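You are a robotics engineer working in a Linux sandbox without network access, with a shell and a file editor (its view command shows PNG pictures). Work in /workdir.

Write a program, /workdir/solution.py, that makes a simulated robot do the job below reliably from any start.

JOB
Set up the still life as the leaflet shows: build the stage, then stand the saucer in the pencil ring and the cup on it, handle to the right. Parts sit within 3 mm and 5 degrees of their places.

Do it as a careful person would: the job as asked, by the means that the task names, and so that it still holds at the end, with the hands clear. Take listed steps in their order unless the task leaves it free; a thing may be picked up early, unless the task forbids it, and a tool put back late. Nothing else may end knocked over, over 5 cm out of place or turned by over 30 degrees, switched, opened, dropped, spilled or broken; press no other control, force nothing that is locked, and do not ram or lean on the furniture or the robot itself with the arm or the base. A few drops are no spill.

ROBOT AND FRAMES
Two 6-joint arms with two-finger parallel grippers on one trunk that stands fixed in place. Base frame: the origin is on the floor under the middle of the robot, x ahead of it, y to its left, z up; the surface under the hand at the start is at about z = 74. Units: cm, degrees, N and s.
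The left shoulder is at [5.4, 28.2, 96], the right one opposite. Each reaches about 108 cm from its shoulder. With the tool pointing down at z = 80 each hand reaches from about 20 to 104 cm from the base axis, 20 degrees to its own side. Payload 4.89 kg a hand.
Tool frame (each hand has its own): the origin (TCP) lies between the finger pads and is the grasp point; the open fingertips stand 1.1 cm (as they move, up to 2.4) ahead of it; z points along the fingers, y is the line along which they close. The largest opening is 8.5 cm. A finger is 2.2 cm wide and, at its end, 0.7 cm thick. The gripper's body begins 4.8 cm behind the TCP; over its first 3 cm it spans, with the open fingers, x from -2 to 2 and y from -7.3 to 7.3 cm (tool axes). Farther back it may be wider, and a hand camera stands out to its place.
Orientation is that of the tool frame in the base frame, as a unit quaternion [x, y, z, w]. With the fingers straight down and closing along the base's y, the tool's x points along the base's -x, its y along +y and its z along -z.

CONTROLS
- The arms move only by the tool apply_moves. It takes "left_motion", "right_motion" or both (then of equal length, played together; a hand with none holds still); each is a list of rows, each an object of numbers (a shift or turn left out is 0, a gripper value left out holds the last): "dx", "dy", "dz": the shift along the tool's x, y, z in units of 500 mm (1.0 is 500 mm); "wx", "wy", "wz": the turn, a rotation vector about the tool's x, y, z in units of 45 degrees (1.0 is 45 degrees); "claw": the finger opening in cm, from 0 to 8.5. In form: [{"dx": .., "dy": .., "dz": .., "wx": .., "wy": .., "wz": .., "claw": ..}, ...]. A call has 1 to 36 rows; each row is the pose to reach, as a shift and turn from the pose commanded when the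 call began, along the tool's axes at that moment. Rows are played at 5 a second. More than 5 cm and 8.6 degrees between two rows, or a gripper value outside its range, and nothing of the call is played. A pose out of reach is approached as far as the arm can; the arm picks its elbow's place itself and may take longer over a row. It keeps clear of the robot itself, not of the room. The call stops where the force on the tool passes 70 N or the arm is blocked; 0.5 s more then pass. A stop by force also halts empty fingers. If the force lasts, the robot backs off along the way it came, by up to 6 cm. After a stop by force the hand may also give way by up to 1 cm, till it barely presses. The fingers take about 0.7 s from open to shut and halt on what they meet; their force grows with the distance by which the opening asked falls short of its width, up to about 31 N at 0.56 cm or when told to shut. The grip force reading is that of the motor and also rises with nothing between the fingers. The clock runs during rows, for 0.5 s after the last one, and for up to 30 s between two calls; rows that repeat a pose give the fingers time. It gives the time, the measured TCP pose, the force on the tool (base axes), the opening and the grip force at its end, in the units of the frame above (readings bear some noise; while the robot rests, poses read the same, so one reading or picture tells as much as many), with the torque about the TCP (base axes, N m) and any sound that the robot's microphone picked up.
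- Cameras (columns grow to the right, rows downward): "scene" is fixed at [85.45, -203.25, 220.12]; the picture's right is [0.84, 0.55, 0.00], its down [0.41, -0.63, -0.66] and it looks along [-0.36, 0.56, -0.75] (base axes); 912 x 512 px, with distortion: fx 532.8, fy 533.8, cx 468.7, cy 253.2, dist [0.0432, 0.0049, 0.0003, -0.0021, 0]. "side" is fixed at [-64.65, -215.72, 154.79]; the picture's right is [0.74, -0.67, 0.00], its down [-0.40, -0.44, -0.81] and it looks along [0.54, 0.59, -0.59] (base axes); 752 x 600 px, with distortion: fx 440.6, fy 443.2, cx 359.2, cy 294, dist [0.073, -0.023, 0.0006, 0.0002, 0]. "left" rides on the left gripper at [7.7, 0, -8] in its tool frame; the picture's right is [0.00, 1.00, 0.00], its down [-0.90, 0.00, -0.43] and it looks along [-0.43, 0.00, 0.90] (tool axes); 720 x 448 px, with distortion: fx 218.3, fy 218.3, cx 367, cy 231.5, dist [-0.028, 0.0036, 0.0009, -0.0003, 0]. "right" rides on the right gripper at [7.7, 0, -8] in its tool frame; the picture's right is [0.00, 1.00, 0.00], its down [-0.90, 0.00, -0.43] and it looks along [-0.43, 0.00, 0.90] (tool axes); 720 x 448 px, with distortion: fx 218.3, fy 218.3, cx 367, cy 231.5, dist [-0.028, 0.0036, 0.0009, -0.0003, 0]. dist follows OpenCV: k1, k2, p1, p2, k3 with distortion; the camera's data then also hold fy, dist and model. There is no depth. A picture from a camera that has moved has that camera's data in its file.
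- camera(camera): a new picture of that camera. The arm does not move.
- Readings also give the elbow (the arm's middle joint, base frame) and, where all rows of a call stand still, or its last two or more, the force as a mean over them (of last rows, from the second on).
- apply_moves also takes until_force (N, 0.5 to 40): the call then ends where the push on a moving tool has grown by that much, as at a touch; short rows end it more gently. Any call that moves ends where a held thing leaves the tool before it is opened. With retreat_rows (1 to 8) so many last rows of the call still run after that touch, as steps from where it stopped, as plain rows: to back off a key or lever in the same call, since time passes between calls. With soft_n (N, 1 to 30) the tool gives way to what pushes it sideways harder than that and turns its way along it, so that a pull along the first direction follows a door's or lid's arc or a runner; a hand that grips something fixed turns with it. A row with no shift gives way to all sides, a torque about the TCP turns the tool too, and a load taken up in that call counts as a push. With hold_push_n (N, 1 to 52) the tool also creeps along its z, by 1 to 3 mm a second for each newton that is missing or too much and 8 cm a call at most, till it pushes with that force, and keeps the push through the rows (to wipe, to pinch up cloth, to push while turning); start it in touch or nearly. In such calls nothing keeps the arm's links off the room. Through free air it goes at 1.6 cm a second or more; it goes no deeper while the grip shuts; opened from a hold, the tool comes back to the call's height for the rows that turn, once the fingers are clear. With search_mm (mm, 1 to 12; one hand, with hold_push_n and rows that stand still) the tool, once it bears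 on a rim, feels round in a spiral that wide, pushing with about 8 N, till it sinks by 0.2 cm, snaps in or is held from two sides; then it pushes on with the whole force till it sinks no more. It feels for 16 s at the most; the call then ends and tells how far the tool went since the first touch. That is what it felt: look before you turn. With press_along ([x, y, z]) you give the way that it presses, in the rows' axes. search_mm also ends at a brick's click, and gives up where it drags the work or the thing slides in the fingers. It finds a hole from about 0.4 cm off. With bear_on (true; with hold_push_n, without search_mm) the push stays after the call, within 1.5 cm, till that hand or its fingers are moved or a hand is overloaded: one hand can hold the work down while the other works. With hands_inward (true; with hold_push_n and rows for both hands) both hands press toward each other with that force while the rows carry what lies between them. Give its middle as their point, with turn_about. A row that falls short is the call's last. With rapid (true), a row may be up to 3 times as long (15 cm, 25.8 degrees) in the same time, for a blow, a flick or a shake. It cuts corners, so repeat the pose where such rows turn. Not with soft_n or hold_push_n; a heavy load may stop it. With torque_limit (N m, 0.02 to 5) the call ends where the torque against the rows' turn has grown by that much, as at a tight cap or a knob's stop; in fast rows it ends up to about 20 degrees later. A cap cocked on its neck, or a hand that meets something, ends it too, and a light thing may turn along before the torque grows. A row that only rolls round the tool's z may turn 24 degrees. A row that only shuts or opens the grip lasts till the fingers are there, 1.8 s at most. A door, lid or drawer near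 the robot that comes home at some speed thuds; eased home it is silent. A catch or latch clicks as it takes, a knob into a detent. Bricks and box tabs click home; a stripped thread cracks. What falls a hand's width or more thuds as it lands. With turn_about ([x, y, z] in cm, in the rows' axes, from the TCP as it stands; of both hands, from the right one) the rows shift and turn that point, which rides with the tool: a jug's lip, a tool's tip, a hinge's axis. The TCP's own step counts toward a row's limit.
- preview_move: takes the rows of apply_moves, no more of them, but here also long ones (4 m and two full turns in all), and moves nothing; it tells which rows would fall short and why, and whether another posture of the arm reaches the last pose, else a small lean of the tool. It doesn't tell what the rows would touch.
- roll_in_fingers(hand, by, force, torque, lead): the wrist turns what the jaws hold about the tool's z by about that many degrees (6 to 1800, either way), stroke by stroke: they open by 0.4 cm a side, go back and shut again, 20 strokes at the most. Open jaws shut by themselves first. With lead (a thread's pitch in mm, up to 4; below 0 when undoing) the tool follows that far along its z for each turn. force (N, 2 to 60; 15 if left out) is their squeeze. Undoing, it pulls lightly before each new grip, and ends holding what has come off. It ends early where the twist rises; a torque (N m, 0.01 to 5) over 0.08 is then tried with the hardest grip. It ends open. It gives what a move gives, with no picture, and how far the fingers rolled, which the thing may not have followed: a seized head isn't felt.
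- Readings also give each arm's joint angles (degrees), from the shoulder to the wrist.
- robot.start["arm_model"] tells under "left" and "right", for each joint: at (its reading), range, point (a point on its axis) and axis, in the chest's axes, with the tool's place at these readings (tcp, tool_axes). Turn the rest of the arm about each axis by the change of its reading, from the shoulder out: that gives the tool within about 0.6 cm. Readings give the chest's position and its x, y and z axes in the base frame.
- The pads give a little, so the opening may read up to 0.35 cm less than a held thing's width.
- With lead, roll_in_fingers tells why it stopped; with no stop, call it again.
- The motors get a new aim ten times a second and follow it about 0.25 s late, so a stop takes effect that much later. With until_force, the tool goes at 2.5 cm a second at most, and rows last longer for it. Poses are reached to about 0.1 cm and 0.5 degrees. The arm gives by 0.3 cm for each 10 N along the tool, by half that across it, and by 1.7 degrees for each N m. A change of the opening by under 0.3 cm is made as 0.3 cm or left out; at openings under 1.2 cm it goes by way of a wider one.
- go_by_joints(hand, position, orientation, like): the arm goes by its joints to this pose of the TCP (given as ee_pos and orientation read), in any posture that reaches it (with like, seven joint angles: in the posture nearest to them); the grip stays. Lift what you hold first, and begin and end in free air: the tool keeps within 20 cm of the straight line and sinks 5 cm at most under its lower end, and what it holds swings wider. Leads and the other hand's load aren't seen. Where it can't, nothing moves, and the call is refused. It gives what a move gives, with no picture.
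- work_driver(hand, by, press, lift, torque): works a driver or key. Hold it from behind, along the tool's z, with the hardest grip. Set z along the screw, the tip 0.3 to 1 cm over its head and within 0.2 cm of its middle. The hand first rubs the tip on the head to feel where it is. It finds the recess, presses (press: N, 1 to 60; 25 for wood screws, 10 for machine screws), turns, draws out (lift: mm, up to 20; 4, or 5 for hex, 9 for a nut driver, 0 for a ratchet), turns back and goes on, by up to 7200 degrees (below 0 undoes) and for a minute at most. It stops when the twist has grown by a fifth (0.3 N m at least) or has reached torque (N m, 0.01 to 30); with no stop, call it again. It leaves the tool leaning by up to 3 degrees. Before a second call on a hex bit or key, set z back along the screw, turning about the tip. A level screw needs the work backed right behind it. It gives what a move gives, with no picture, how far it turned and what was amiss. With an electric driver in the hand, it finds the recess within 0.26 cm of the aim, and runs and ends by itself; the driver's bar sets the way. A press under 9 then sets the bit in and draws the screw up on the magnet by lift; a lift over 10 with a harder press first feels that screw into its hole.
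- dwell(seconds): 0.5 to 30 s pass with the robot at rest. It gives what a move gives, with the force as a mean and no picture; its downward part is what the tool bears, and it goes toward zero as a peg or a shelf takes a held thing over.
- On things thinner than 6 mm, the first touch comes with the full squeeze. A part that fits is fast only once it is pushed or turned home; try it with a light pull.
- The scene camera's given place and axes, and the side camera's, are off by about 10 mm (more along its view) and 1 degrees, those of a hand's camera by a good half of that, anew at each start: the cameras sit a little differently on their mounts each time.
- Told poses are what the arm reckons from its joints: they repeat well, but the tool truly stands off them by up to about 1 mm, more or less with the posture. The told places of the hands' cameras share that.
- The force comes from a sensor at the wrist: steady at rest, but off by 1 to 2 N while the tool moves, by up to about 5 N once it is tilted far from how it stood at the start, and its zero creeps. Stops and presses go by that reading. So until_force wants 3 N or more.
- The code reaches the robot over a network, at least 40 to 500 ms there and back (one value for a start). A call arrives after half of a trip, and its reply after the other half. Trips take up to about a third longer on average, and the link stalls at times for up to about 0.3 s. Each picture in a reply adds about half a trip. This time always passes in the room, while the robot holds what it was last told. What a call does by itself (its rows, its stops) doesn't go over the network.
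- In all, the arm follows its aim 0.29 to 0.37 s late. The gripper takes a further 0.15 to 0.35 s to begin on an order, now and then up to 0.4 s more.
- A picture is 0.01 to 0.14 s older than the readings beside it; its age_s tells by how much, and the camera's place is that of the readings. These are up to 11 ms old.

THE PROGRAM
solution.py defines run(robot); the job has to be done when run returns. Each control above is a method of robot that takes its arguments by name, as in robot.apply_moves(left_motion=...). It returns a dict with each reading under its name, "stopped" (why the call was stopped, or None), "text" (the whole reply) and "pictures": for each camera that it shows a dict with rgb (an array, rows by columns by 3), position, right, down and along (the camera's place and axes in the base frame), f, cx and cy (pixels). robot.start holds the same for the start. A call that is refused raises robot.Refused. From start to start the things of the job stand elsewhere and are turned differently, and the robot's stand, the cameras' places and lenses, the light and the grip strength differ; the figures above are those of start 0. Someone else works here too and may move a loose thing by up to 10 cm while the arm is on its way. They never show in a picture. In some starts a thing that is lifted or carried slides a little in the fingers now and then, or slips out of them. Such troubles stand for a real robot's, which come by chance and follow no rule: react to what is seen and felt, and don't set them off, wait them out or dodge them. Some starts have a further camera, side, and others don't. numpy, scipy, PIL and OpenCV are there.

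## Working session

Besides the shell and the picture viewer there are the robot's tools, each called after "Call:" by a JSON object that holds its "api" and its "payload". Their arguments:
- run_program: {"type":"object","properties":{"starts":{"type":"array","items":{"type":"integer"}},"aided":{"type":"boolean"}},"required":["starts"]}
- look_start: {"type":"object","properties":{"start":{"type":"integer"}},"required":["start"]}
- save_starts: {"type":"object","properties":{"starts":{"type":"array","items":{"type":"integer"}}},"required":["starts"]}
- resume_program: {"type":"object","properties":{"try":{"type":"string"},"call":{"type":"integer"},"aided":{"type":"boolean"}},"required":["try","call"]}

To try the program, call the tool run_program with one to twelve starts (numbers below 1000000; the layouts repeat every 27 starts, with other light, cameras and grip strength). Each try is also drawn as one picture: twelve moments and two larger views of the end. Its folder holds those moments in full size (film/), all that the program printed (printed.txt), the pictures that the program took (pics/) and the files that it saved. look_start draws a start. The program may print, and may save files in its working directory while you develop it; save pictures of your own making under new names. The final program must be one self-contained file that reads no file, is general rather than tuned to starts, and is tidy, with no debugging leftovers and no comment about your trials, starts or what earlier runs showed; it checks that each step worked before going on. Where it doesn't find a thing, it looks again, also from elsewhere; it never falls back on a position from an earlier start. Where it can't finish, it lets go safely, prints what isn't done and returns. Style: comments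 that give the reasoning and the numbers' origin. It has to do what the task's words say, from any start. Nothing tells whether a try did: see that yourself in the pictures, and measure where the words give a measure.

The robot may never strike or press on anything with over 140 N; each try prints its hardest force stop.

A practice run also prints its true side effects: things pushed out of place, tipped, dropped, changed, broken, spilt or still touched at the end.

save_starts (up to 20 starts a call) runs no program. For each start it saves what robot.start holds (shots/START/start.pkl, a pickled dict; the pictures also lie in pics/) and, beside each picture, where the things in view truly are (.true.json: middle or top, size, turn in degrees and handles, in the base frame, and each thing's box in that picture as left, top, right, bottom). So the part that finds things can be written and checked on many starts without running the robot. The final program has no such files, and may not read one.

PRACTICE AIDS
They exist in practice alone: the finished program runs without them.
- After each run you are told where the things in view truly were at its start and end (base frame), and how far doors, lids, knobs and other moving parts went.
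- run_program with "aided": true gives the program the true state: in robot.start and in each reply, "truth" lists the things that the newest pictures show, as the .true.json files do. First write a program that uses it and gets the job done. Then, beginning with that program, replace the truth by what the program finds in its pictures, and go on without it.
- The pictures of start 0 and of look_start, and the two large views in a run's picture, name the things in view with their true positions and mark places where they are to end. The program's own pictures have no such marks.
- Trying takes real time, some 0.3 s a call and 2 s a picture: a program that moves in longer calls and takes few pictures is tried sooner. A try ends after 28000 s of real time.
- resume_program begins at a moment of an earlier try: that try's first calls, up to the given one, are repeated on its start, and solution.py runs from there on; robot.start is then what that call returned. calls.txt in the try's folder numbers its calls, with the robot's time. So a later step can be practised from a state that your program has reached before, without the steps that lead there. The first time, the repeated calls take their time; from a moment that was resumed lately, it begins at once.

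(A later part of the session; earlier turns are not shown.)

Call:
{"api": "run_program", "payload": {"starts": [200,201,202,203,204,205,206,207,208,209,210,211]}}

```text
start 200: the program ran to its end; ended at 848 s after 378 calls; force stops 0; side effects: none; picture: runs/034_start200/film.png
truly, at the start (base frame, cm): stage floor middle [73.9, -4.1, 76.2], turned 31.0 degrees; grooved post middle [92.0, 35.0, 84.9], turned -90.0 degrees; grooved post middle [92.0, 28.0, 84.9], turned -90.0 degrees; grooved post middle [92.0, 21.0, 84.9], turned -90.0 degrees; orange back panel middle [94.8, -35.0, 82.6], turned -90.0 degrees; black side panel middle [77.0, 15.7, 82.6], turned 0.0 degrees; long cap rail middle [82.4, -31.4, 75.9], turned 89.0 degrees; short cap rail middle [83.8, 32.4, 75.9], turned -19.0 degrees; small saucer middle [71.4, -26.9, 76.2], turned 11.0 degrees; small coffee cup middle [78.2, -53.3, 76.1], turned -172.0 degrees
truly, at the end (base frame, cm): stage floor middle [76.7, -2.5, 76.2], turned -90.0 degrees; grooved post middle [68.9, 7.3, 84.9], turned -90.0 degrees; grooved post middle [84.5, 7.3, 84.9], turned -90.0 degrees; grooved post middle [84.4, -12.4, 84.9], turned 179.0 degrees; orange back panel middle [84.6, -2.6, 84.6], turned -90.0 degrees; black side panel middle [76.8, 7.3, 84.6], turned 0.0 degrees; long cap rail middle [84.5, -2.6, 92.9], turned -90.0 degrees; short cap rail middle [76.7, 7.3, 92.9], turned -90.0 degrees; small saucer middle [75.5, -3.0, 78.2], turned 18.0 degrees; small coffee cup middle [75.5, -4.2, 80.2], turned -89.0 degrees
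the post is 0.2 mm aside, 0.4 mm up and 0.2 degrees from its place
the post is 0.1 mm aside, 0.2 mm up and 0.1 degrees from its place
the post is 0.4 mm aside, -0.1 mm up and 0.3 degrees from its place
the orange back panel is 0.6 mm aside, 0.2 mm up and 0.1 degrees from its place
the black side panel is 0.6 mm aside, 0.6 mm up and 0.5 degrees from its place
the long cap rail is 0.4 mm aside, 0.2 mm up and 0.2 degrees from its place
the short cap rail is 1.9 mm aside, 0.1 mm up and 0.7 degrees from its place
the saucer is 0.1 mm aside, -1.5 mm up and 0.3 degrees from its place
the saucer is 0.2 mm aside, -1.6 mm up and 0.2 degrees from its place
the cup is 0.7 mm aside, 0.2 mm up and 0.7 degrees from its place
the still life is set up

start 201: the program ran to its end; ended at 934 s after 360 calls; force stops 0; side effects: none; picture: runs/034_start201/film.png
truly, at the start (base frame, cm): stage floor middle [73.0, -6.1, 76.2], turned 98.0 degrees; grooved post middle [92.0, 35.0, 84.9], turned -90.0 degrees; grooved post middle [92.0, 28.0, 84.9], turned -90.0 degrees; grooved post middle [92.0, 21.0, 84.9], turned -90.0 degrees; orange back panel middle [94.7, -35.0, 82.6], turned -90.0 degrees; black side panel middle [77.0, 15.7, 82.6], turned 0.0 degrees; long cap rail middle [82.2, -31.8, 75.9], turned 98.0 degrees; short cap rail middle [73.2, 26.0, 75.9], turned 135.0 degrees; small saucer middle [64.9, -29.0, 75.9], turned 174.0 degrees; small coffee cup middle [68.5, -49.3, 76.3], turned 161.0 degrees
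truly, at the end (base frame, cm): stage floor middle [75.9, -4.1, 76.2], turned -90.0 degrees; grooved post middle [68.2, 5.8, 84.9], turned -91.0 degrees; grooved post middle [83.8, 5.7, 84.9], turned -90.0 degrees; grooved post middle [83.6, -13.9, 84.9], turned 90.0 degrees; orange back panel middle [83.7, -4.1, 84.6], turned -90.0 degrees; black side panel middle [76.0, 5.7, 84.6], turned 0.0 degrees; long cap rail middle [83.7, -4.1, 92.9], turned -91.0 degrees; short cap rail middle [75.9, 5.8, 92.9], turned -90.0 degrees; small saucer middle [74.7, -4.5, 78.2], turned 42.0 degrees; small coffee cup middle [74.6, -5.6, 80.2], turned -89.0 degrees
the post is 0.3 mm aside, 0.4 mm up and 0.2 degrees from its place
once more: the post binds
the post is 0.6 mm aside, -0.9 mm up and 0.4 degrees from its place
the post is 0.8 mm aside, 0.1 mm up and 2.0 degrees from its place
the orange back panel is 0.1 mm aside, -0.7 mm up and 0.6 degrees from its place
the black side panel is 0.6 mm aside, -0.2 mm up and 0.7 degrees from its place
the long cap rail is 0.4 mm aside, 0.2 mm up and 0.2 degrees from its place
the short cap rail is 1.5 mm aside, -0.0 mm up and 0.3 degrees from its place
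the saucer is 0.7 mm aside, -1.5 mm up and 0.4 degrees from its place
the saucer is 0.6 mm aside, -1.5 mm up and 0.4 degrees from its place
the cup is 0.9 mm aside, 0.3 mm up and 0.7 degrees from its place
the still life is set up

start 202: the program ran to its end; ended at 1009 s after 437 calls; force stops 0; side effects: none; picture: runs/034_start202/film.png
truly, at the start (base frame, cm): stage floor middle [74.0, 2.6, 76.2], turned 74.0 degrees; grooved post middle [90.5, 42.8, 84.9], turned -92.0 degrees; grooved post middle [90.2, 35.8, 84.9], turned -92.0 degrees; grooved post middle [89.9, 28.8, 84.9], turned -92.0 degrees; orange back panel middle [90.2, -27.3, 82.6], turned -92.0 degrees; black side panel middle [74.6, 24.2, 82.6], turned -2.0 degrees; long cap rail middle [101.1, -33.1, 74.7], turned 84.0 degrees; short cap rail middle [85.1, 27.9, 75.9], turned 177.0 degrees; small saucer middle [76.0, -19.7, 76.2], turned 96.0 degrees; small coffee cup middle [69.7, -38.4, 77.8], turned -51.0 degrees; still life work board middle [78.8, 4.2, 75.7], turned -92.0 degrees
truly, at the end (base frame, cm): stage floor middle [73.8, 3.0, 76.2], turned -94.0 degrees; grooved post middle [66.6, 13.2, 84.9], turned -94.0 degrees; grooved post middle [82.2, 12.2, 84.9], turned -93.0 degrees; grooved post middle [80.9, -7.3, 84.9], turned 86.0 degrees; orange back panel middle [81.6, 2.4, 84.6], turned -94.0 degrees; black side panel middle [74.4, 12.7, 84.6], turned -4.0 degrees; long cap rail middle [81.5, 2.4, 92.9], turned -94.0 degrees; short cap rail middle [74.4, 12.8, 92.9], turned -94.0 degrees; small saucer middle [72.6, 2.5, 78.2], turned 105.0 degrees; small coffee cup middle [72.5, 1.3, 80.2], turned -94.0 degrees
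the post is 0.3 mm aside, 0.3 mm up and 0.3 degrees from its place
the post is 0.5 mm aside, 0.1 mm up and 0.9 degrees from its place
once more: the post binds
once more: the post binds
the post is 0.6 mm aside, -0.0 mm up and 0.3 degrees from its place
the orange back panel is 0.6 mm aside, -0.5 mm up and 0.4 degrees from its place
the black side panel is 1.0 mm aside, -0.3 mm up and 0.6 degrees from its place
the long cap rail is 1.0 mm aside, 0.0 mm up and 0.4 degrees from its place
the short cap rail is 1.5 mm aside, -0.3 mm up and 0.2 degrees from its place
the saucer is 0.6 mm aside, -1.9 mm up and 0.3 degrees from its place
the saucer is 0.7 mm aside, -1.3 mm up and 0.4 degrees from its place
the cup is 1.0 mm aside, -2.8 mm up and 1.3 degrees from its place
the still life is set up

start 203: the program ran to its end; ended at 1026 s after 437 calls; force stops 0; side effects: none; picture: runs/034_start203/film.png
truly, at the start (base frame, cm): stage floor middle [74.8, -1.4, 76.2], turned 72.0 degrees; grooved post middle [88.7, 39.0, 84.9], turned -88.0 degrees; grooved post middle [88.9, 32.0, 84.9], turned -88.0 degrees; grooved post middle [89.1, 25.0, 84.9], turned -88.0 degrees; orange back panel middle [93.4, -30.9, 82.6], turned -88.0 degrees; black side panel middle [74.2, 19.3, 82.6], turned 2.0 degrees; long cap rail middle [101.9, -27.7, 74.7], turned -85.0 degrees; short cap rail middle [70.1, 31.8, 75.9], turned 125.0 degrees; small saucer middle [73.4, -23.0, 76.2], turned -88.0 degrees; small coffee cup middle [79.9, -47.8, 76.1], turned 4.0 degrees
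truly, at the end (base frame, cm): stage floor middle [74.2, -0.4, 76.2], turned -89.0 degrees; grooved post middle [66.3, 9.3, 84.9], turned -89.0 degrees; grooved post middle [81.9, 9.5, 84.9], turned -89.0 degrees; grooved post middle [82.1, -10.1, 84.9], turned 91.0 degrees; orange back panel middle [82.0, -0.4, 84.6], turned -89.0 degrees; black side panel middle [74.1, 9.4, 84.6], turned 1.0 degrees; long cap rail middle [82.0, -0.3, 92.9], turned -89.0 degrees; short cap rail middle [74.0, 9.5, 92.9], turned -89.0 degrees; small saucer middle [73.0, -0.9, 78.2], turned -88.0 degrees; small coffee cup middle [73.0, -2.1, 80.2], turned -89.0 degrees
the post is 0.5 mm aside, 0.4 mm up and 0.4 degrees from its place
the post is 0.4 mm aside, 0.2 mm up and 0.4 degrees from its place
once more: the post binds
the post is 0.7 mm aside, 0.1 mm up and 0.4 degrees from its place
the orange back panel is 1.3 mm aside, 0.0 mm up and 0.7 degrees from its place
the black side panel is 0.2 mm aside, 0.1 mm up and 0.6 degrees from its place
trouble: the long cap rail has been moved
the long cap rail is 0.5 mm aside, -0.1 mm up and 0.4 degrees from its place
the short cap rail is 1.2 mm aside, 0.3 mm up and 0.2 degrees from its place
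the saucer is 0.5 mm aside, -1.7 mm up and 0.3 degrees from its place
the saucer is 0.8 mm aside, -1.5 mm up and 0.9 degrees from its place
the cup is 0.8 mm aside, -0.4 mm up and 0.8 degrees from its place
the still life is set up

start 204: the program ran to its end; ended at 811 s after 352 calls; force stops 0; side effects: none; picture: runs/034_start204/film.png
truly, at the start (base frame, cm): stage floor middle [71.9, 4.9, 76.2], turned -85.0 degrees; grooved post middle [92.0, 40.0, 84.9], turned -90.0 degrees; grooved post middle [92.0, 33.0, 84.9], turned -90.0 degrees; grooved post middle [92.0, 26.0, 84.9], turned -90.0 degrees; orange back panel middle [94.7, -30.0, 82.6], turned -90.0 degrees; black side panel middle [77.0, 20.7, 82.6], turned 0.0 degrees; long cap rail middle [88.9, -31.3, 75.9], turned -88.0 degrees; short cap rail middle [75.7, 41.0, 75.9], turned 177.0 degrees; small saucer middle [75.0, -21.5, 76.2], turned -90.0 degrees; small coffee cup middle [74.3, -45.0, 76.6], turned -158.0 degrees
truly, at the end (base frame, cm): stage floor middle [75.7, 0.1, 76.2], turned -90.0 degrees; grooved post middle [83.4, -9.8, 84.9], turned -91.0 degrees; grooved post middle [68.0, 9.9, 84.9], turned -92.0 degrees; grooved post middle [83.6, 9.8, 84.9], turned -90.0 degrees; orange back panel middle [83.6, 0.1, 84.6], turned -90.0 degrees; black side panel middle [75.8, 9.8, 84.6], turned 0.0 degrees; long cap rail middle [83.4, 0.0, 92.9], turned -90.0 degrees; short cap rail middle [75.7, 10.0, 92.9], turned -90.0 degrees; small saucer middle [74.5, -0.4, 78.2], turned -89.0 degrees; small coffee cup middle [74.4, -1.6, 80.2], turned -90.0 degrees
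the post is 0.1 mm aside, 0.2 mm up and 0.4 degrees from its place
the post is 0.6 mm aside, 0.5 mm up and 1.2 degrees from its place
the post is 0.4 mm aside, 0.4 mm up and 0.4 degrees from its place
the orange back panel is 0.5 mm aside, 0.3 mm up and 0.2 degrees from its place
the black side panel is 0.6 mm aside, -0.1 mm up and 0.7 degrees from its place
the long cap rail is 0.8 mm aside, 0.4 mm up and 0.1 degrees from its place
the short cap rail is 1.6 mm aside, 0.7 mm up and 0.3 degrees from its place
the saucer is 0.7 mm aside, -1.6 mm up and 0.4 degrees from its place
the saucer is 0.6 mm aside, -1.6 mm up and 0.1 degrees from its place
the cup is 1.6 mm aside, 0.7 mm up and 0.4 degrees from its place
the still life is set up

start 205: the program ran to its end; ended at 838 s after 358 calls; force stops 0; side effects: none; picture: runs/034_start205/film.png
truly, at the start (base frame, cm): stage floor middle [79.5, 2.2, 76.2], turned -168.0 degrees; grooved post middle [91.6, 42.2, 84.9], turned -86.0 degrees; grooved post middle [92.0, 35.2, 84.9], turned -86.0 degrees; grooved post middle [92.5, 28.2, 84.9], turned -86.0 degrees; orange back panel middle [99.1, -27.4, 82.6], turned -86.0 degrees; black side panel middle [77.9, 22.0, 82.6], turned 4.0 degrees; long cap rail middle [88.0, -39.7, 75.9], turned 104.0 degrees; short cap rail middle [80.4, 38.4, 75.9], turned -180.0 degrees; small saucer middle [78.8, -20.3, 76.2], turned -86.0 degrees; small coffee cup middle [73.7, -33.4, 77.8], turned 48.0 degrees
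truly, at the end (base frame, cm): stage floor middle [74.6, 2.8, 76.2], turned -87.0 degrees; grooved post middle [83.0, -6.6, 84.9], turned -87.0 degrees; grooved post middle [81.9, 13.1, 84.9], turned -87.0 degrees; grooved post middle [66.3, 12.1, 84.9], turned 3.0 degrees; orange back panel middle [82.5, 3.3, 84.6], turned -87.0 degrees; black side panel middle [74.1, 12.6, 84.6], turned 3.0 degrees; long cap rail middle [82.4, 3.2, 92.9], turned -87.0 degrees; short cap rail middle [74.0, 12.7, 92.9], turned -87.0 degrees; small saucer middle [73.5, 2.3, 78.2], turned -88.0 degrees; small coffee cup middle [73.6, 1.0, 80.2], turned -86.0 degrees
the post is 0.8 mm aside, 0.2 mm up and 0.4 degrees from its place
the post is 0.2 mm aside, 0.7 mm up and 0.6 degrees from its place
the post is 0.3 mm aside, 0.7 mm up and 0.2 degrees from its place
the orange back panel is 0.9 mm aside, 0.1 mm up and 0.6 degrees from its place
the black side panel is 0.7 mm aside, 1.0 mm up and 0.7 degrees from its place
the long cap rail is 0.3 mm aside, 0.5 mm up and 0.2 degrees from its place
the short cap rail is 1.1 mm aside, 0.7 mm up and 0.2 degrees from its place
the saucer is 0.3 mm aside, -1.2 mm up and 0.3 degrees from its place
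the saucer is 0.1 mm aside, -1.1 mm up and 0.4 degrees from its place
the cup is 0.7 mm aside, 0.2 mm up and 0.5 degrees from its place
the still life is set up

start 206: the program ran to its end; ended at 1074 s after 407 calls; force stops 0; side effects: none; picture: runs/034_start206/film.png
truly, at the start (base frame, cm): stage floor middle [84.2, 2.8, 76.2], turned 140.0 degrees; grooved post middle [89.0, 38.9, 84.9], turned -87.0 degrees; grooved post middle [89.3, 31.9, 84.9], turned -87.0 degrees; grooved post middle [89.7, 25.0, 84.9], turned -87.0 degrees; orange back panel middle [94.9, -30.9, 82.6], turned -87.0 degrees; black side panel middle [74.9, 19.0, 82.6], turned 3.0 degrees; long cap rail middle [87.6, -30.2, 75.9], turned -87.0 degrees; short cap rail middle [77.1, 39.7, 75.9], turned 38.0 degrees; small saucer middle [66.0, -23.1, 76.2], turned -68.0 degrees; small coffee cup middle [80.7, -35.2, 77.8], turned 174.0 degrees
truly, at the end (base frame, cm): stage floor middle [75.8, -0.4, 76.2], turned -89.0 degrees; grooved post middle [67.9, 9.3, 84.9], turned -89.0 degrees; grooved post middle [83.5, 9.5, 84.9], turned -89.0 degrees; grooved post middle [83.7, -10.2, 84.9], turned 1.0 degrees; orange back panel middle [83.6, -0.4, 84.6], turned -89.0 degrees; black side panel middle [75.6, 9.3, 84.6], turned 1.0 degrees; long cap rail middle [83.6, -0.4, 92.9], turned -89.0 degrees; short cap rail middle [75.6, 9.4, 92.9], turned -89.0 degrees; small saucer middle [74.6, -1.0, 78.2], turned -65.0 degrees; small coffee cup middle [74.7, -2.1, 80.2], turned -89.0 degrees
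the post is 0.2 mm aside, 0.5 mm up and 1.4 degrees from its place
the post is 0.3 mm aside, 0.1 mm up and 0.2 degrees from its place
trouble: the post has slipped out of the fingers
the post is 0.5 mm aside, 0.7 mm up and 0.7 degrees from its place
the orange back panel is 2.7 mm aside, -0.3 mm up and 1.7 degrees from its place
the orange back panel is 0.5 mm aside, -0.5 mm up and 0.3 degrees from its place
the black side panel is 1.3 mm aside, 0.1 mm up and 0.3 degrees from its place
the long cap rail is 0.3 mm aside, 0.3 mm up and 0.4 degrees from its place
trouble: the short cap rail has slipped out of the fingers
the short cap rail is 1.4 mm aside, -0.0 mm up and 0.2 degrees from its place
the saucer is 0.6 mm aside, -1.6 mm up and 0.1 degrees from its place
the saucer is 0.9 mm aside, -1.5 mm up and 0.6 degrees from its place
the cup is 1.5 mm aside, -0.1 mm up and 1.0 degrees from its place
the still life is set up

start 207: the program ran to its end; ended at 954 s after 351 calls; force stops 0; side effects: none; picture: runs/034_start207/film.png
truly, at the start (base frame, cm): stage floor middle [78.8, 6.7, 76.2], turned 179.0 degrees; grooved post middle [92.1, 38.2, 84.9], turned -92.0 degrees; grooved post middle [91.8, 31.2, 84.9], turned -92.0 degrees; grooved post middle [91.6, 24.2, 84.9], turned -92.0 degrees; orange back panel middle [92.4, -31.9, 82.6], turned -92.0 degrees; black side panel middle [76.4, 19.5, 82.6], turned -2.0 degrees; long cap rail middle [85.2, -35.5, 75.9], turned -111.0 degrees; short cap rail middle [75.4, 33.2, 75.9], turned 153.0 degrees; small saucer middle [69.8, -19.6, 76.2], turned 138.0 degrees; small coffee cup middle [72.2, -37.7, 77.8], turned 4.0 degrees; still life work board middle [80.7, -0.5, 75.7],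 turned -92.0 degrees
truly, at the end (base frame, cm): stage floor middle [76.0, 1.7, 76.2], turned -91.0 degrees; grooved post middle [83.6, -8.3, 84.9], turned -91.0 degrees; grooved post middle [84.0, 11.4, 84.9], turned -91.0 degrees; grooved post middle [68.4, 11.7, 84.9], turned -2.0 degrees; orange back panel middle [83.8, 1.5, 84.6], turned -91.0 degrees; black side panel middle [76.3, 11.5, 84.6], turned -1.0 degrees; long cap rail middle [83.9, 1.5, 92.9], turned -91.0 degrees; short cap rail middle [76.2, 11.6, 92.9], turned -91.0 degrees; small saucer middle [74.8, 1.3, 78.2], turned 140.0 degrees; small coffee cup middle [74.7, 0.0, 80.2], turned -93.0 degrees
the post is 0.6 mm aside, 0.8 mm up and 0.5 degrees from its place
the post is 0.2 mm aside, 0.2 mm up and 0.1 degrees from its place
the post is 0.4 mm aside, 0.3 mm up and 0.2 degrees from its place
the orange back panel is 1.2 mm aside, 0.5 mm up and 1.0 degrees from its place
the black side panel is 0.9 mm aside, 0.3 mm up and 0.5 degrees from its place
the long cap rail is 0.4 mm aside, 0.6 mm up and 0.2 degrees from its place
the short cap rail is 2.2 mm aside, 1.0 mm up and 0.5 degrees from its place
the saucer is 0.2 mm aside, -1.3 mm up and 0.1 degrees from its place
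the saucer is 0.2 mm aside, -1.2 mm up and 0.3 degrees from its place
the cup is 1.0 mm aside, 0.6 mm up and 1.9 degrees from its place
the still life is set up

start 208: the program ran to its end; ended at 1046 s after 401 calls; force stops 0; side effects: none; picture: runs/034_start208/film.png
truly, at the start (base frame, cm): stage floor middle [85.4, -1.7, 76.2], turned 20.0 degrees; grooved post middle [94.8, 35.0, 84.9], turned -95.0 degrees; grooved post middle [94.2, 28.0, 84.9], turned -95.0 degrees; grooved post middle [93.5, 21.0, 84.9], turned -95.0 degrees; orange back panel middle [91.2, -35.0, 82.6], turned -95.0 degrees; black side panel middle [78.1, 17.1, 82.6], turned -5.0 degrees; long cap rail middle [96.1, -31.7, 75.2], turned -95.0 degrees; short cap rail middle [76.3, 27.5, 75.9], turned -122.0 degrees; small saucer middle [70.7, -24.5, 76.2], turned 17.0 degrees; small coffee cup middle [77.5, -44.3, 77.8], turned -143.0 degrees
truly, at the end (base frame, cm): stage floor middle [76.6, -0.5, 76.2], turned -94.0 degrees; grooved post middle [69.5, 9.8, 84.9], turned -94.0 degrees; grooved post middle [85.1, 8.8, 84.9], turned -94.0 degrees; grooved post middle [83.7, -10.8, 84.9], turned 176.0 degrees; orange back panel middle [84.4, -1.0, 84.6], turned -94.0 degrees; black side panel middle [77.3, 9.3, 84.6], turned -4.0 degrees; long cap rail middle [84.4, -1.1, 92.9], turned -94.0 degrees; short cap rail middle [77.2, 9.3, 92.9], turned -94.0 degrees; small saucer middle [75.3, -0.9, 78.2], turned 21.0 degrees; small coffee cup middle [75.3, -2.1, 80.2], turned -94.0 degrees
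the post is 0.6 mm aside, -0.1 mm up and 0.5 degrees from its place
the post is 0.3 mm aside, 0.4 mm up and 1.0 degrees from its place
once more: the post does not go home
the post is 0.5 mm aside, 0.3 mm up and 0.3 degrees from its place
the orange back panel is 1.0 mm aside, -0.3 mm up and 0.4 degrees from its place
the black side panel is 1.2 mm aside, 0.6 mm up and 0.5 degrees from its place
the long cap rail is 1.0 mm aside, 0.7 mm up and 0.6 degrees from its place
the short cap rail is 1.7 mm aside, 0.6 mm up and 0.4 degrees from its place
trouble: the saucer has been moved
the saucer is 0.7 mm aside, -1.4 mm up and 0.1 degrees from its place
the saucer is 0.7 mm aside, -1.0 mm up and 0.7 degrees from its place
the cup is 0.9 mm aside, 0.5 mm up and 0.6 degrees from its place
the still life is set up

start 209: the program ran to its end; ended at 840 s after 362 calls; force stops 0; side effects: none; picture: runs/034_start209/film.png
truly, at the start (base frame, cm): stage floor middle [84.5, -0.5, 76.2], turned 179.0 degrees; grooved post middle [89.4, 35.5, 84.9], turned -89.0 degrees; grooved post middle [89.5, 28.5, 84.9], turned -89.0 degrees; grooved post middle [89.6, 21.5, 84.9], turned -89.0 degrees; orange back panel middle [93.2, -34.5, 82.6], turned -89.0 degrees; black side panel middle [74.7, 16.0, 82.6], turned 1.0 degrees; long cap rail middle [85.9, -33.6, 75.9], turned -89.0 degrees; short cap rail middle [78.9, 34.3, 75.9], turned 21.0 degrees; small saucer middle [73.3, -26.3, 76.2], turned -89.0 degrees; small coffee cup middle [74.5, -42.2, 77.8], turned 118.0 degrees
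truly, at the end (base frame, cm): stage floor middle [76.1, -2.2, 76.2], turned -90.0 degrees; grooved post middle [68.2, 7.6, 84.9], turned -89.0 degrees; grooved post middle [83.8, 7.7, 84.9], turned -90.0 degrees; grooved post middle [83.9, -12.0, 84.9], turned 0.0 degrees; orange back panel middle [83.8, -2.2, 84.6], turned -90.0 degrees; black side panel middle [76.0, 7.7, 84.6], turned 0.0 degrees; long cap rail middle [83.9, -2.1, 92.9], turned -90.0 degrees; short cap rail middle [76.0, 7.7, 92.9], turned -90.0 degrees; small saucer middle [74.8, -2.7, 78.2], turned -80.0 degrees; small coffee cup middle [74.9, -3.9, 80.2], turned -90.0 degrees
the post is 0.7 mm aside, 0.0 mm up and 0.3 degrees from its place
the post is 0.6 mm aside, 0.1 mm up and 0.5 degrees from its place
the post is 0.7 mm aside, 0.6 mm up and 0.9 degrees from its place
the orange back panel is 0.5 mm aside, -0.7 mm up and 0.4 degrees from its place
the black side panel is 1.0 mm aside, 0.1 mm up and 0.5 degrees from its place
the long cap rail is 0.7 mm aside, 0.7 mm up and 0.2 degrees from its place
the short cap rail is 1.3 mm aside, 0.5 mm up and 0.4 degrees from its place
the saucer is 0.1 mm aside, -1.3 mm up and 0.4 degrees from its place
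the saucer is 0.4 mm aside, -1.0 mm up and 0.6 degrees from its place
the cup is 0.4 mm aside, 0.3 mm up and 0.5 degrees from its place
the still life is set up

start 210: the program ran to its end; ended at 890 s after 376 calls; force stops 0; side effects: none; picture: runs/034_start210/film.png
truly, at the start (base frame, cm): stage floor middle [78.8, 6.3, 76.2], turned 168.0 degrees; grooved post middle [92.4, 45.3, 84.9], turned -92.0 degrees; grooved post middle [92.2, 38.3, 84.9], turned -92.0 degrees; grooved post middle [92.0, 31.3, 84.9], turned -92.0 degrees; orange back panel middle [93.1, -24.8, 82.6], turned -92.0 degrees; black side panel middle [76.8, 26.5, 82.6], turned -2.0 degrees; long cap rail middle [100.1, -31.7, 74.7], turned 102.0 degrees; short cap rail middle [73.3, 43.3, 75.9], turned -122.0 degrees; small saucer middle [75.5, -14.0, 76.2], turned 75.0 degrees; small coffee cup middle [76.6, -42.1, 77.6], turned 11.0 degrees; still life work board middle [81.2, 6.6, 75.7], turned -92.0 degrees
truly, at the end (base frame, cm): stage floor middle [73.9, 8.6, 76.2], turned -92.0 degrees; grooved post middle [81.5, -1.4, 84.9], turned -92.0 degrees; grooved post middle [82.0, 18.2, 84.9], turned -91.0 degrees; grooved post middle [66.4, 18.7, 84.9], turned -2.0 degrees; orange back panel middle [81.8, 8.4, 84.6], turned -92.0 degrees; black side panel middle [74.1, 18.4, 84.6], turned -2.0 degrees; long cap rail middle [81.7, 8.4, 92.9], turned -92.0 degrees; short cap rail middle [74.2, 18.5, 92.9], turned -92.0 degrees; small saucer middle [72.8, 8.1, 78.2], turned 66.0 degrees; small coffee cup middle [72.7, 7.0, 80.2], turned -92.0 degrees
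the post is 0.4 mm aside, -0.3 mm up and 0.2 degrees from its place
the post is 0.1 mm aside, 0.3 mm up and 0.7 degrees from its place
the post is 0.4 mm aside, -0.3 mm up and 0.8 degrees from its place
the orange back panel is 1.5 mm aside, 0.2 mm up and 0.7 degrees from its place
the black side panel is 0.7 mm aside, -0.1 mm up and 0.2 degrees from its place
the long cap rail is 1.1 mm aside, 0.3 mm up and 0.7 degrees from its place
the short cap rail is 1.0 mm aside, 0.0 mm up and 0.4 degrees from its place
the saucer is 0.7 mm aside, -1.6 mm up and 0.5 degrees from its place
the saucer is 0.3 mm aside, -1.8 mm up and 1.3 degrees from its place
the cup is 0.4 mm aside, -2.8 mm up and 1.7 degrees from its place
the still life is set up

start 211: the program ran to its end; ended at 862 s after 368 calls; force stops 0; side effects: none; picture: runs/034_start211/film.png
truly, at the start (base frame, cm): stage floor middle [83.6, 4.8, 76.2], turned -126.0 degrees; grooved post middle [93.8, 39.6, 84.9], turned -93.0 degrees; grooved post middle [93.5, 32.6, 84.9], turned -93.0 degrees; grooved post middle [93.1, 25.6, 84.9], turned -93.0 degrees; orange back panel middle [93.1, -30.5, 82.6], turned -93.0 degrees; black side panel middle [77.9, 21.1, 82.6], turned -3.0 degrees; long cap rail middle [87.7, -34.9, 75.9], turned -85.0 degrees; short cap rail middle [79.4, 38.3, 75.9], turned -101.0 degrees; small saucer middle [77.3, -19.4, 76.2], turned -98.0 degrees; small coffee cup middle [72.1, -37.6, 77.8], turned -128.0 degrees
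truly, at the end (base frame, cm): stage floor middle [76.7, 3.2, 76.2], turned -92.0 degrees; grooved post middle [84.1, -6.9, 84.9], turned -93.0 degrees; grooved post middle [69.3, 13.4, 84.9], turned -92.0 degrees; grooved post middle [84.8, 12.7, 84.9], turned -92.0 degrees; orange back panel middle [84.5, 2.9, 84.6], turned -92.0 degrees; black side panel middle [77.0, 13.0, 84.6], turned -2.0 degrees; long cap rail middle [84.5, 3.0, 92.9], turned -92.0 degrees; short cap rail middle [77.0, 13.1, 92.9], turned -92.0 degrees; small saucer middle [75.5, 2.9, 78.2], turned -98.0 degrees; small coffee cup middle [75.4, 1.6, 80.2], turned -91.0 degrees
the post is 0.7 mm aside, 1.1 mm up and 0.8 degrees from its place
the post is 0.6 mm aside, -0.2 mm up and 0.2 degrees from its place
the post is 0.9 mm aside, 1.1 mm up and 1.4 degrees from its place
the orange back panel is 1.2 mm aside, 0.2 mm up and 0.9 degrees from its place
the black side panel is 0.2 mm aside, -0.0 mm up and 0.6 degrees from its place
the long cap rail is 0.4 mm aside, 0.6 mm up and 0.4 degrees from its place
the short cap rail is 1.6 mm aside, 0.4 mm up and 0.4 degrees from its place
the saucer is 0.6 mm aside, -1.5 mm up and 0.3 degrees from its place
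the saucer is 0.5 mm aside, -1.4 mm up and 0.9 degrees from its place
the cup is 0.5 mm aside, -2.5 mm up and 1.4 degrees from its place
the still life is set up
```

```bash
cd /workdir && md5sum solution.py && wc -l solution.py && ls runs | tail -14 && ls runs/034_start206 && for d in runs/034_start2*; do echo "== $d"; cat $d/printed.txt | tail -15; done
```

```text
889afc35e2e395a0905a23037b141acb  solution.py
2598 solution.py
033_start133
033_start134
034_start200
034_start201
034_start202
034_start203
034_start204
034_start205
034_start206
034_start207
034_start208
034_start209
034_start210
034_start211
calls.txt
film
film.png
pics
printed.txt
solution.py
== runs/034_start200
the post is 0.2 mm aside, 0.4 mm up and 0.2 degrees from its place
the post is 0.1 mm aside, 0.2 mm up and 0.1 degrees from its place
the post is 0.4 mm aside, -0.1 mm up and 0.3 degrees from its place
the orange back panel is 0.6 mm aside, 0.2 mm up and 0.1 degrees from its place
the black side panel is 0.6 mm aside, 0.6 mm up and 0.5 degrees from its place
the long cap rail is 0.4 mm aside, 0.2 mm up and 0.2 degrees from its place
the short cap rail is 1.9 mm aside, 0.1 mm up and 0.7 degrees from its place
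the saucer is 0.1 mm aside, -1.5 mm up and 0.3 degrees from its place
the saucer is 0.2 mm aside, -1.6 mm up and 0.2 degrees from its place
the cup is 0.7 mm aside, 0.2 mm up and 0.7 degrees from its place
the still life is set up
== runs/034_start201
the post is 0.3 mm aside, 0.4 mm up and 0.2 degrees from its place
once more: the post binds
the post is 0.6 mm aside, -0.9 mm up and 0.4 degrees from its place
the post is 0.8 mm aside, 0.1 mm up and 2.0 degrees from its place
the orange back panel is 0.1 mm aside, -0.7 mm up and 0.6 degrees from its place
the black side panel is 0.6 mm aside, -0.2 mm up and 0.7 degrees from its place
the long cap rail is 0.4 mm aside, 0.2 mm up and 0.2 degrees from its place
the short cap rail is 1.5 mm aside, -0.0 mm up and 0.3 degrees from its place
the saucer is 0.7 mm aside, -1.5 mm up and 0.4 degrees from its place
the saucer is 0.6 mm aside, -1.5 mm up and 0.4 degrees from its place
the cup is 0.9 mm aside, 0.3 mm up and 0.7 degrees from its place
the still life is set up
== runs/034_start202
the post is 0.3 mm aside, 0.3 mm up and 0.3 degrees from its place
the post is 0.5 mm aside, 0.1 mm up and 0.9 degrees from its place
once more: the post binds
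once more: the post binds
the post is 0.6 mm aside, -0.0 mm up and 0.3 degrees from its place
the orange back panel is 0.6 mm aside, -0.5 mm up and 0.4 degrees from its place
the black side panel is 1.0 mm aside, -0.3 mm up and 0.6 degrees from its place
the long cap rail is 1.0 mm aside, 0.0 mm up and 0.4 degrees from its place
the short cap rail is 1.5 mm aside, -0.3 mm up and 0.2 degrees from its place
the saucer is 0.6 mm aside, -1.9 mm up and 0.3 degrees from its place
the saucer is 0.7 mm aside, -1.3 mm up and 0.4 degrees from its place
the cup is 1.0 mm aside, -2.8 mm up and 1.3 degrees from its place
the still life is set up
== runs/034_start203
the post is 0.5 mm aside, 0.4 mm up and 0.4 degrees from its place
the post is 0.4 mm aside, 0.2 mm up and 0.4 degrees from its place
once more: the post binds
the post is 0.7 mm aside, 0.1 mm up and 0.4 degrees from its place
the orange back panel is 1.3 mm aside, 0.0 mm up and 0.7 degrees from its place
the black side panel is 0.2 mm aside, 0.1 mm up and 0.6 degrees from its place
trouble: the long cap rail has been moved
the long cap rail is 0.5 mm aside, -0.1 mm up and 0.4 degrees from its place
the short cap rail is 1.2 mm aside, 0.3 mm up and 0.2 degrees from its place
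the saucer is 0.5 mm aside, -1.7 mm up and 0.3 degrees from its place
the saucer is 0.8 mm aside, -1.5 mm up and 0.9 degrees from its place
the cup is 0.8 mm aside, -0.4 mm up and 0.8 degrees from its place
the still life is set up
== runs/034_start204
the post is 0.1 mm aside, 0.2 mm up and 0.4 degrees from its place
the post is 0.6 mm aside, 0.5 mm up and 1.2 degrees from its place
the post is 0.4 mm aside, 0.4 mm up and 0.4 degrees from its place
the orange back panel is 0.5 mm aside, 0.3 mm up and 0.2 degrees from its place
the black side panel is 0.6 mm aside, -0.1 mm up and 0.7 degrees from its place
the long cap rail is 0.8 mm aside, 0.4 mm up and 0.1 degrees from its place
the short cap rail is 1.6 mm aside, 0.7 mm up and 0.3 degrees from its place
the saucer is 0.7 mm aside, -1.6 mm up and 0.4 degrees from its place
the saucer is 0.6 mm aside, -1.6 mm up and 0.1 degrees from its place
the cup is 1.6 mm aside, 0.7 mm up and 0.4 degrees from its place
the still life is set up
== runs/034_start205
the post is 0.8 mm aside, 0.2 mm up and 0.4 degrees from its place
the post is 0.2 mm aside, 0.7 mm up and 0.6 degrees from its place
the post is 0.3 mm aside, 0.7 mm up and 0.2 degrees from its place
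the orange back panel is 0.9 mm aside, 0.1 mm up and 0.6 degrees from its place
the black side panel is 0.7 mm aside, 1.0 mm up and 0.7 degrees from its place
the long cap rail is 0.3 mm aside, 0.5 mm up and 0.2 degrees from its place
the short cap rail is 1.1 mm aside, 0.7 mm up and 0.2 degrees from its place
the saucer is 0.3 mm aside, -1.2 mm up and 0.3 degrees from its place
the saucer is 0.1 mm aside, -1.1 mm up and 0.4 degrees from its place
the cup is 0.7 mm aside, 0.2 mm up and 0.5 degrees from its place
the still life is set up
== runs/034_start206
the post is 0.2 mm aside, 0.5 mm up and 1.4 degrees from its place
the post is 0.3 mm aside, 0.1 mm up and 0.2 degrees from its place
trouble: the post has slipped out of the fingers
the post is 0.5 mm aside, 0.7 mm up and 0.7 degrees from its place
the orange back panel is 2.7 mm aside, -0.3 mm up and 1.7 degrees from its place
the orange back panel is 0.5 mm aside, -0.5 mm up and 0.3 degrees from its place
the black side panel is 1.3 mm aside, 0.1 mm up and 0.3 degrees from its place
the long cap rail is 0.3 mm aside, 0.3 mm up and 0.4 degrees from its place
trouble: the short cap rail has slipped out of the fingers
the short cap rail is 1.4 mm aside, -0.0 mm up and 0.2 degrees from its place
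the saucer is 0.6 mm aside, -1.6 mm up and 0.1 degrees from its place
the saucer is 0.9 mm aside, -1.5 mm up and 0.6 degrees from its place
the cup is 1.5 mm aside, -0.1 mm up and 1.0 degrees from its place
the still life is set up
== runs/034_start207
the post is 0.6 mm aside, 0.8 mm up and 0.5 degrees from its place
the post is 0.2 mm aside, 0.2 mm up and 0.1 degrees from its place
the post is 0.4 mm aside, 0.3 mm up and 0.2 degrees from its place
the orange back panel is 1.2 mm aside, 0.5 mm up and 1.0 degrees from its place
the black side panel is 0.9 mm aside, 0.3 mm up and 0.5 degrees from its place
the long cap rail is 0.4 mm aside, 0.6 mm up and 0.2 degrees from its place
the short cap rail is 2.2 mm aside, 1.0 mm up and 0.5 degrees from its place
the saucer is 0.2 mm aside, -1.3 mm up and 0.1 degrees from its place
the saucer is 0.2 mm aside, -1.2 mm up and 0.3 degrees from its place
the cup is 1.0 mm aside, 0.6 mm up and 1.9 degrees from its place
the still life is set up
== runs/034_start208
the post is 0.6 mm aside, -0.1 mm up and 0.5 degrees from its place
the post is 0.3 mm aside, 0.4 mm up and 1.0 degrees from its place
once more: the post does not go home
the post is 0.5 mm aside, 0.3 mm up and 0.3 degrees from its place
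the orange back panel is 1.0 mm aside, -0.3 mm up and 0.4 degrees from its place
the black side panel is 1.2 mm aside, 0.6 mm up and 0.5 degrees from its place
the long cap rail is 1.0 mm aside, 0.7 mm up and 0.6 degrees from its place
the short cap rail is 1.7 mm aside, 0.6 mm up and 0.4 degrees from its place
trouble: the saucer has been moved
the saucer is 0.7 mm aside, -1.4 mm up and 0.1 degrees from its place
the saucer is 0.7 mm aside, -1.0 mm up and 0.7 degrees from its place
the cup is 0.9 mm aside, 0.5 mm up and 0.6 degrees from its place
the still life is set up
== runs/034_start209
the post is 0.7 mm aside, 0.0 mm up and 0.3 degrees from its place
the post is 0.6 mm aside, 0.1 mm up and 0.5 degrees from its place
the post is 0.7 mm aside, 0.6 mm up and 0.9 degrees from its place
the orange back panel is 0.5 mm aside, -0.7 mm up and 0.4 degrees from its place
the black side panel is 1.0 mm aside, 0.1 mm up and 0.5 degrees from its place
the long cap rail is 0.7 mm aside, 0.7 mm up and 0.2 degrees from its place
the short cap rail is 1.3 mm aside, 0.5 mm up and 0.4 degrees from its place
the saucer is 0.1 mm aside, -1.3 mm up and 0.4 degrees from its place
the saucer is 0.4 mm aside, -1.0 mm up and 0.6 degrees from its place
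the cup is 0.4 mm aside, 0.3 mm up and 0.5 degrees from its place
the still life is set up
== runs/034_start210
the post is 0.4 mm aside, -0.3 mm up and 0.2 degrees from its place
the post is 0.1 mm aside, 0.3 mm up and 0.7 degrees from its place
the post is 0.4 mm aside, -0.3 mm up and 0.8 degrees from its place
the orange back panel is 1.5 mm aside, 0.2 mm up and 0.7 degrees from its place
the black side panel is 0.7 mm aside, -0.1 mm up and 0.2 degrees from its place
the long cap rail is 1.1 mm aside, 0.3 mm up and 0.7 degrees from its place
the short cap rail is 1.0 mm aside, 0.0 mm up and 0.4 degrees from its place
the saucer is 0.7 mm aside, -1.6 mm up and 0.5 degrees from its place
the saucer is 0.3 mm aside, -1.8 mm up and 1.3 degrees from its place
the cup is 0.4 mm aside, -2.8 mm up and 1.7 degrees from its place
the still life is set up
== runs/034_start211
the post is 0.7 mm aside, 1.1 mm up and 0.8 degrees from its place
the post is 0.6 mm aside, -0.2 mm up and 0.2 degrees from its place
the post is 0.9 mm aside, 1.1 mm up and 1.4 degrees from its place
the orange back panel is 1.2 mm aside, 0.2 mm up and 0.9 degrees from its place
the black side panel is 0.2 mm aside, -0.0 mm up and 0.6 degrees from its place
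the long cap rail is 0.4 mm aside, 0.6 mm up and 0.4 degrees from its place
the short cap rail is 1.6 mm aside, 0.4 mm up and 0.4 degrees from its place
the saucer is 0.6 mm aside, -1.5 mm up and 0.3 degrees from its place
the saucer is 0.5 mm aside, -1.4 mm up and 0.9 degrees from its place
the cup is 0.5 mm aside, -2.5 mm up and 1.4 degrees from its place
the still life is set up
```

View /workdir/runs/034_start206/film.png

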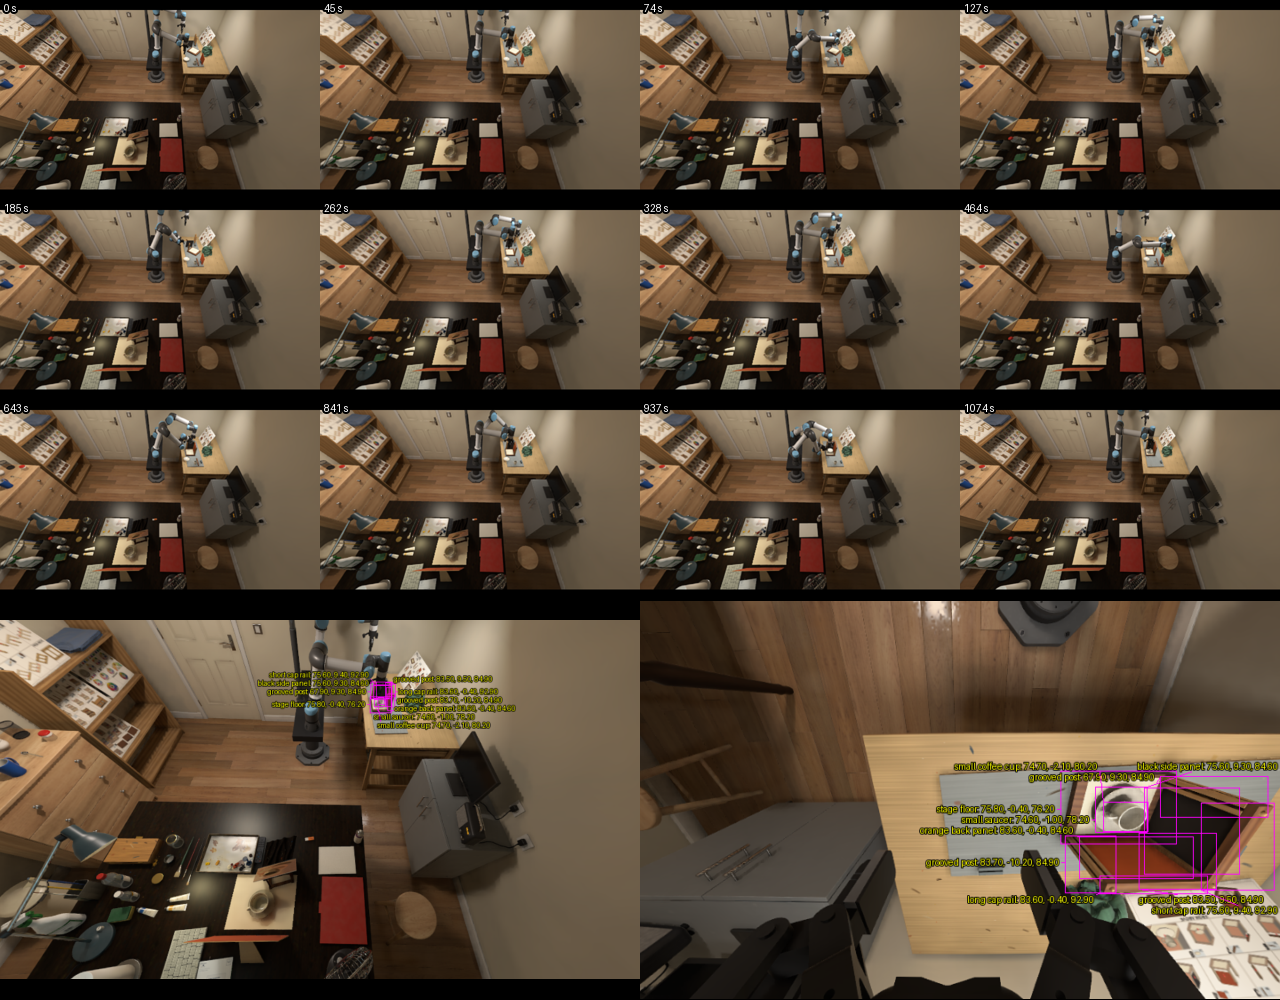

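```bash
cd /workdir && md5sum solution.py runs/034_start2*/solution.py && ls runs/034_start206/film
```

```text
889afc35e2e395a0905a23037b141acb  solution.py
889afc35e2e395a0905a23037b141acb  runs/034_start200/solution.py
889afc35e2e395a0905a23037b141acb  runs/034_start201/solution.py
889afc35e2e395a0905a23037b141acb  runs/034_start202/solution.py
889afc35e2e395a0905a23037b141acb  runs/034_start203/solution.py
889afc35e2e395a0905a23037b141acb  runs/034_start204/solution.py
889afc35e2e395a0905a23037b141acb  runs/034_start205/solution.py
889afc35e2e395a0905a23037b141acb  runs/034_start206/solution.py
889afc35e2e395a0905a23037b141acb  runs/034_start207/solution.py
889afc35e2e395a0905a23037b141acb  runs/034_start208/solution.py
889afc35e2e395a0905a23037b141acb  runs/034_start209/solution.py
889afc35e2e395a0905a23037b141acb  runs/034_start210/solution.py
889afc35e2e395a0905a23037b141acb  runs/034_start211/solution.py
00_0s.png
01_45s.png
02_74s.png
03_127s.png
04_185s.png
05_262s.png
06_328s.png
07_464s.png
08_643s.png
09_841s.png
10_937s.png
11_1074s.png
```

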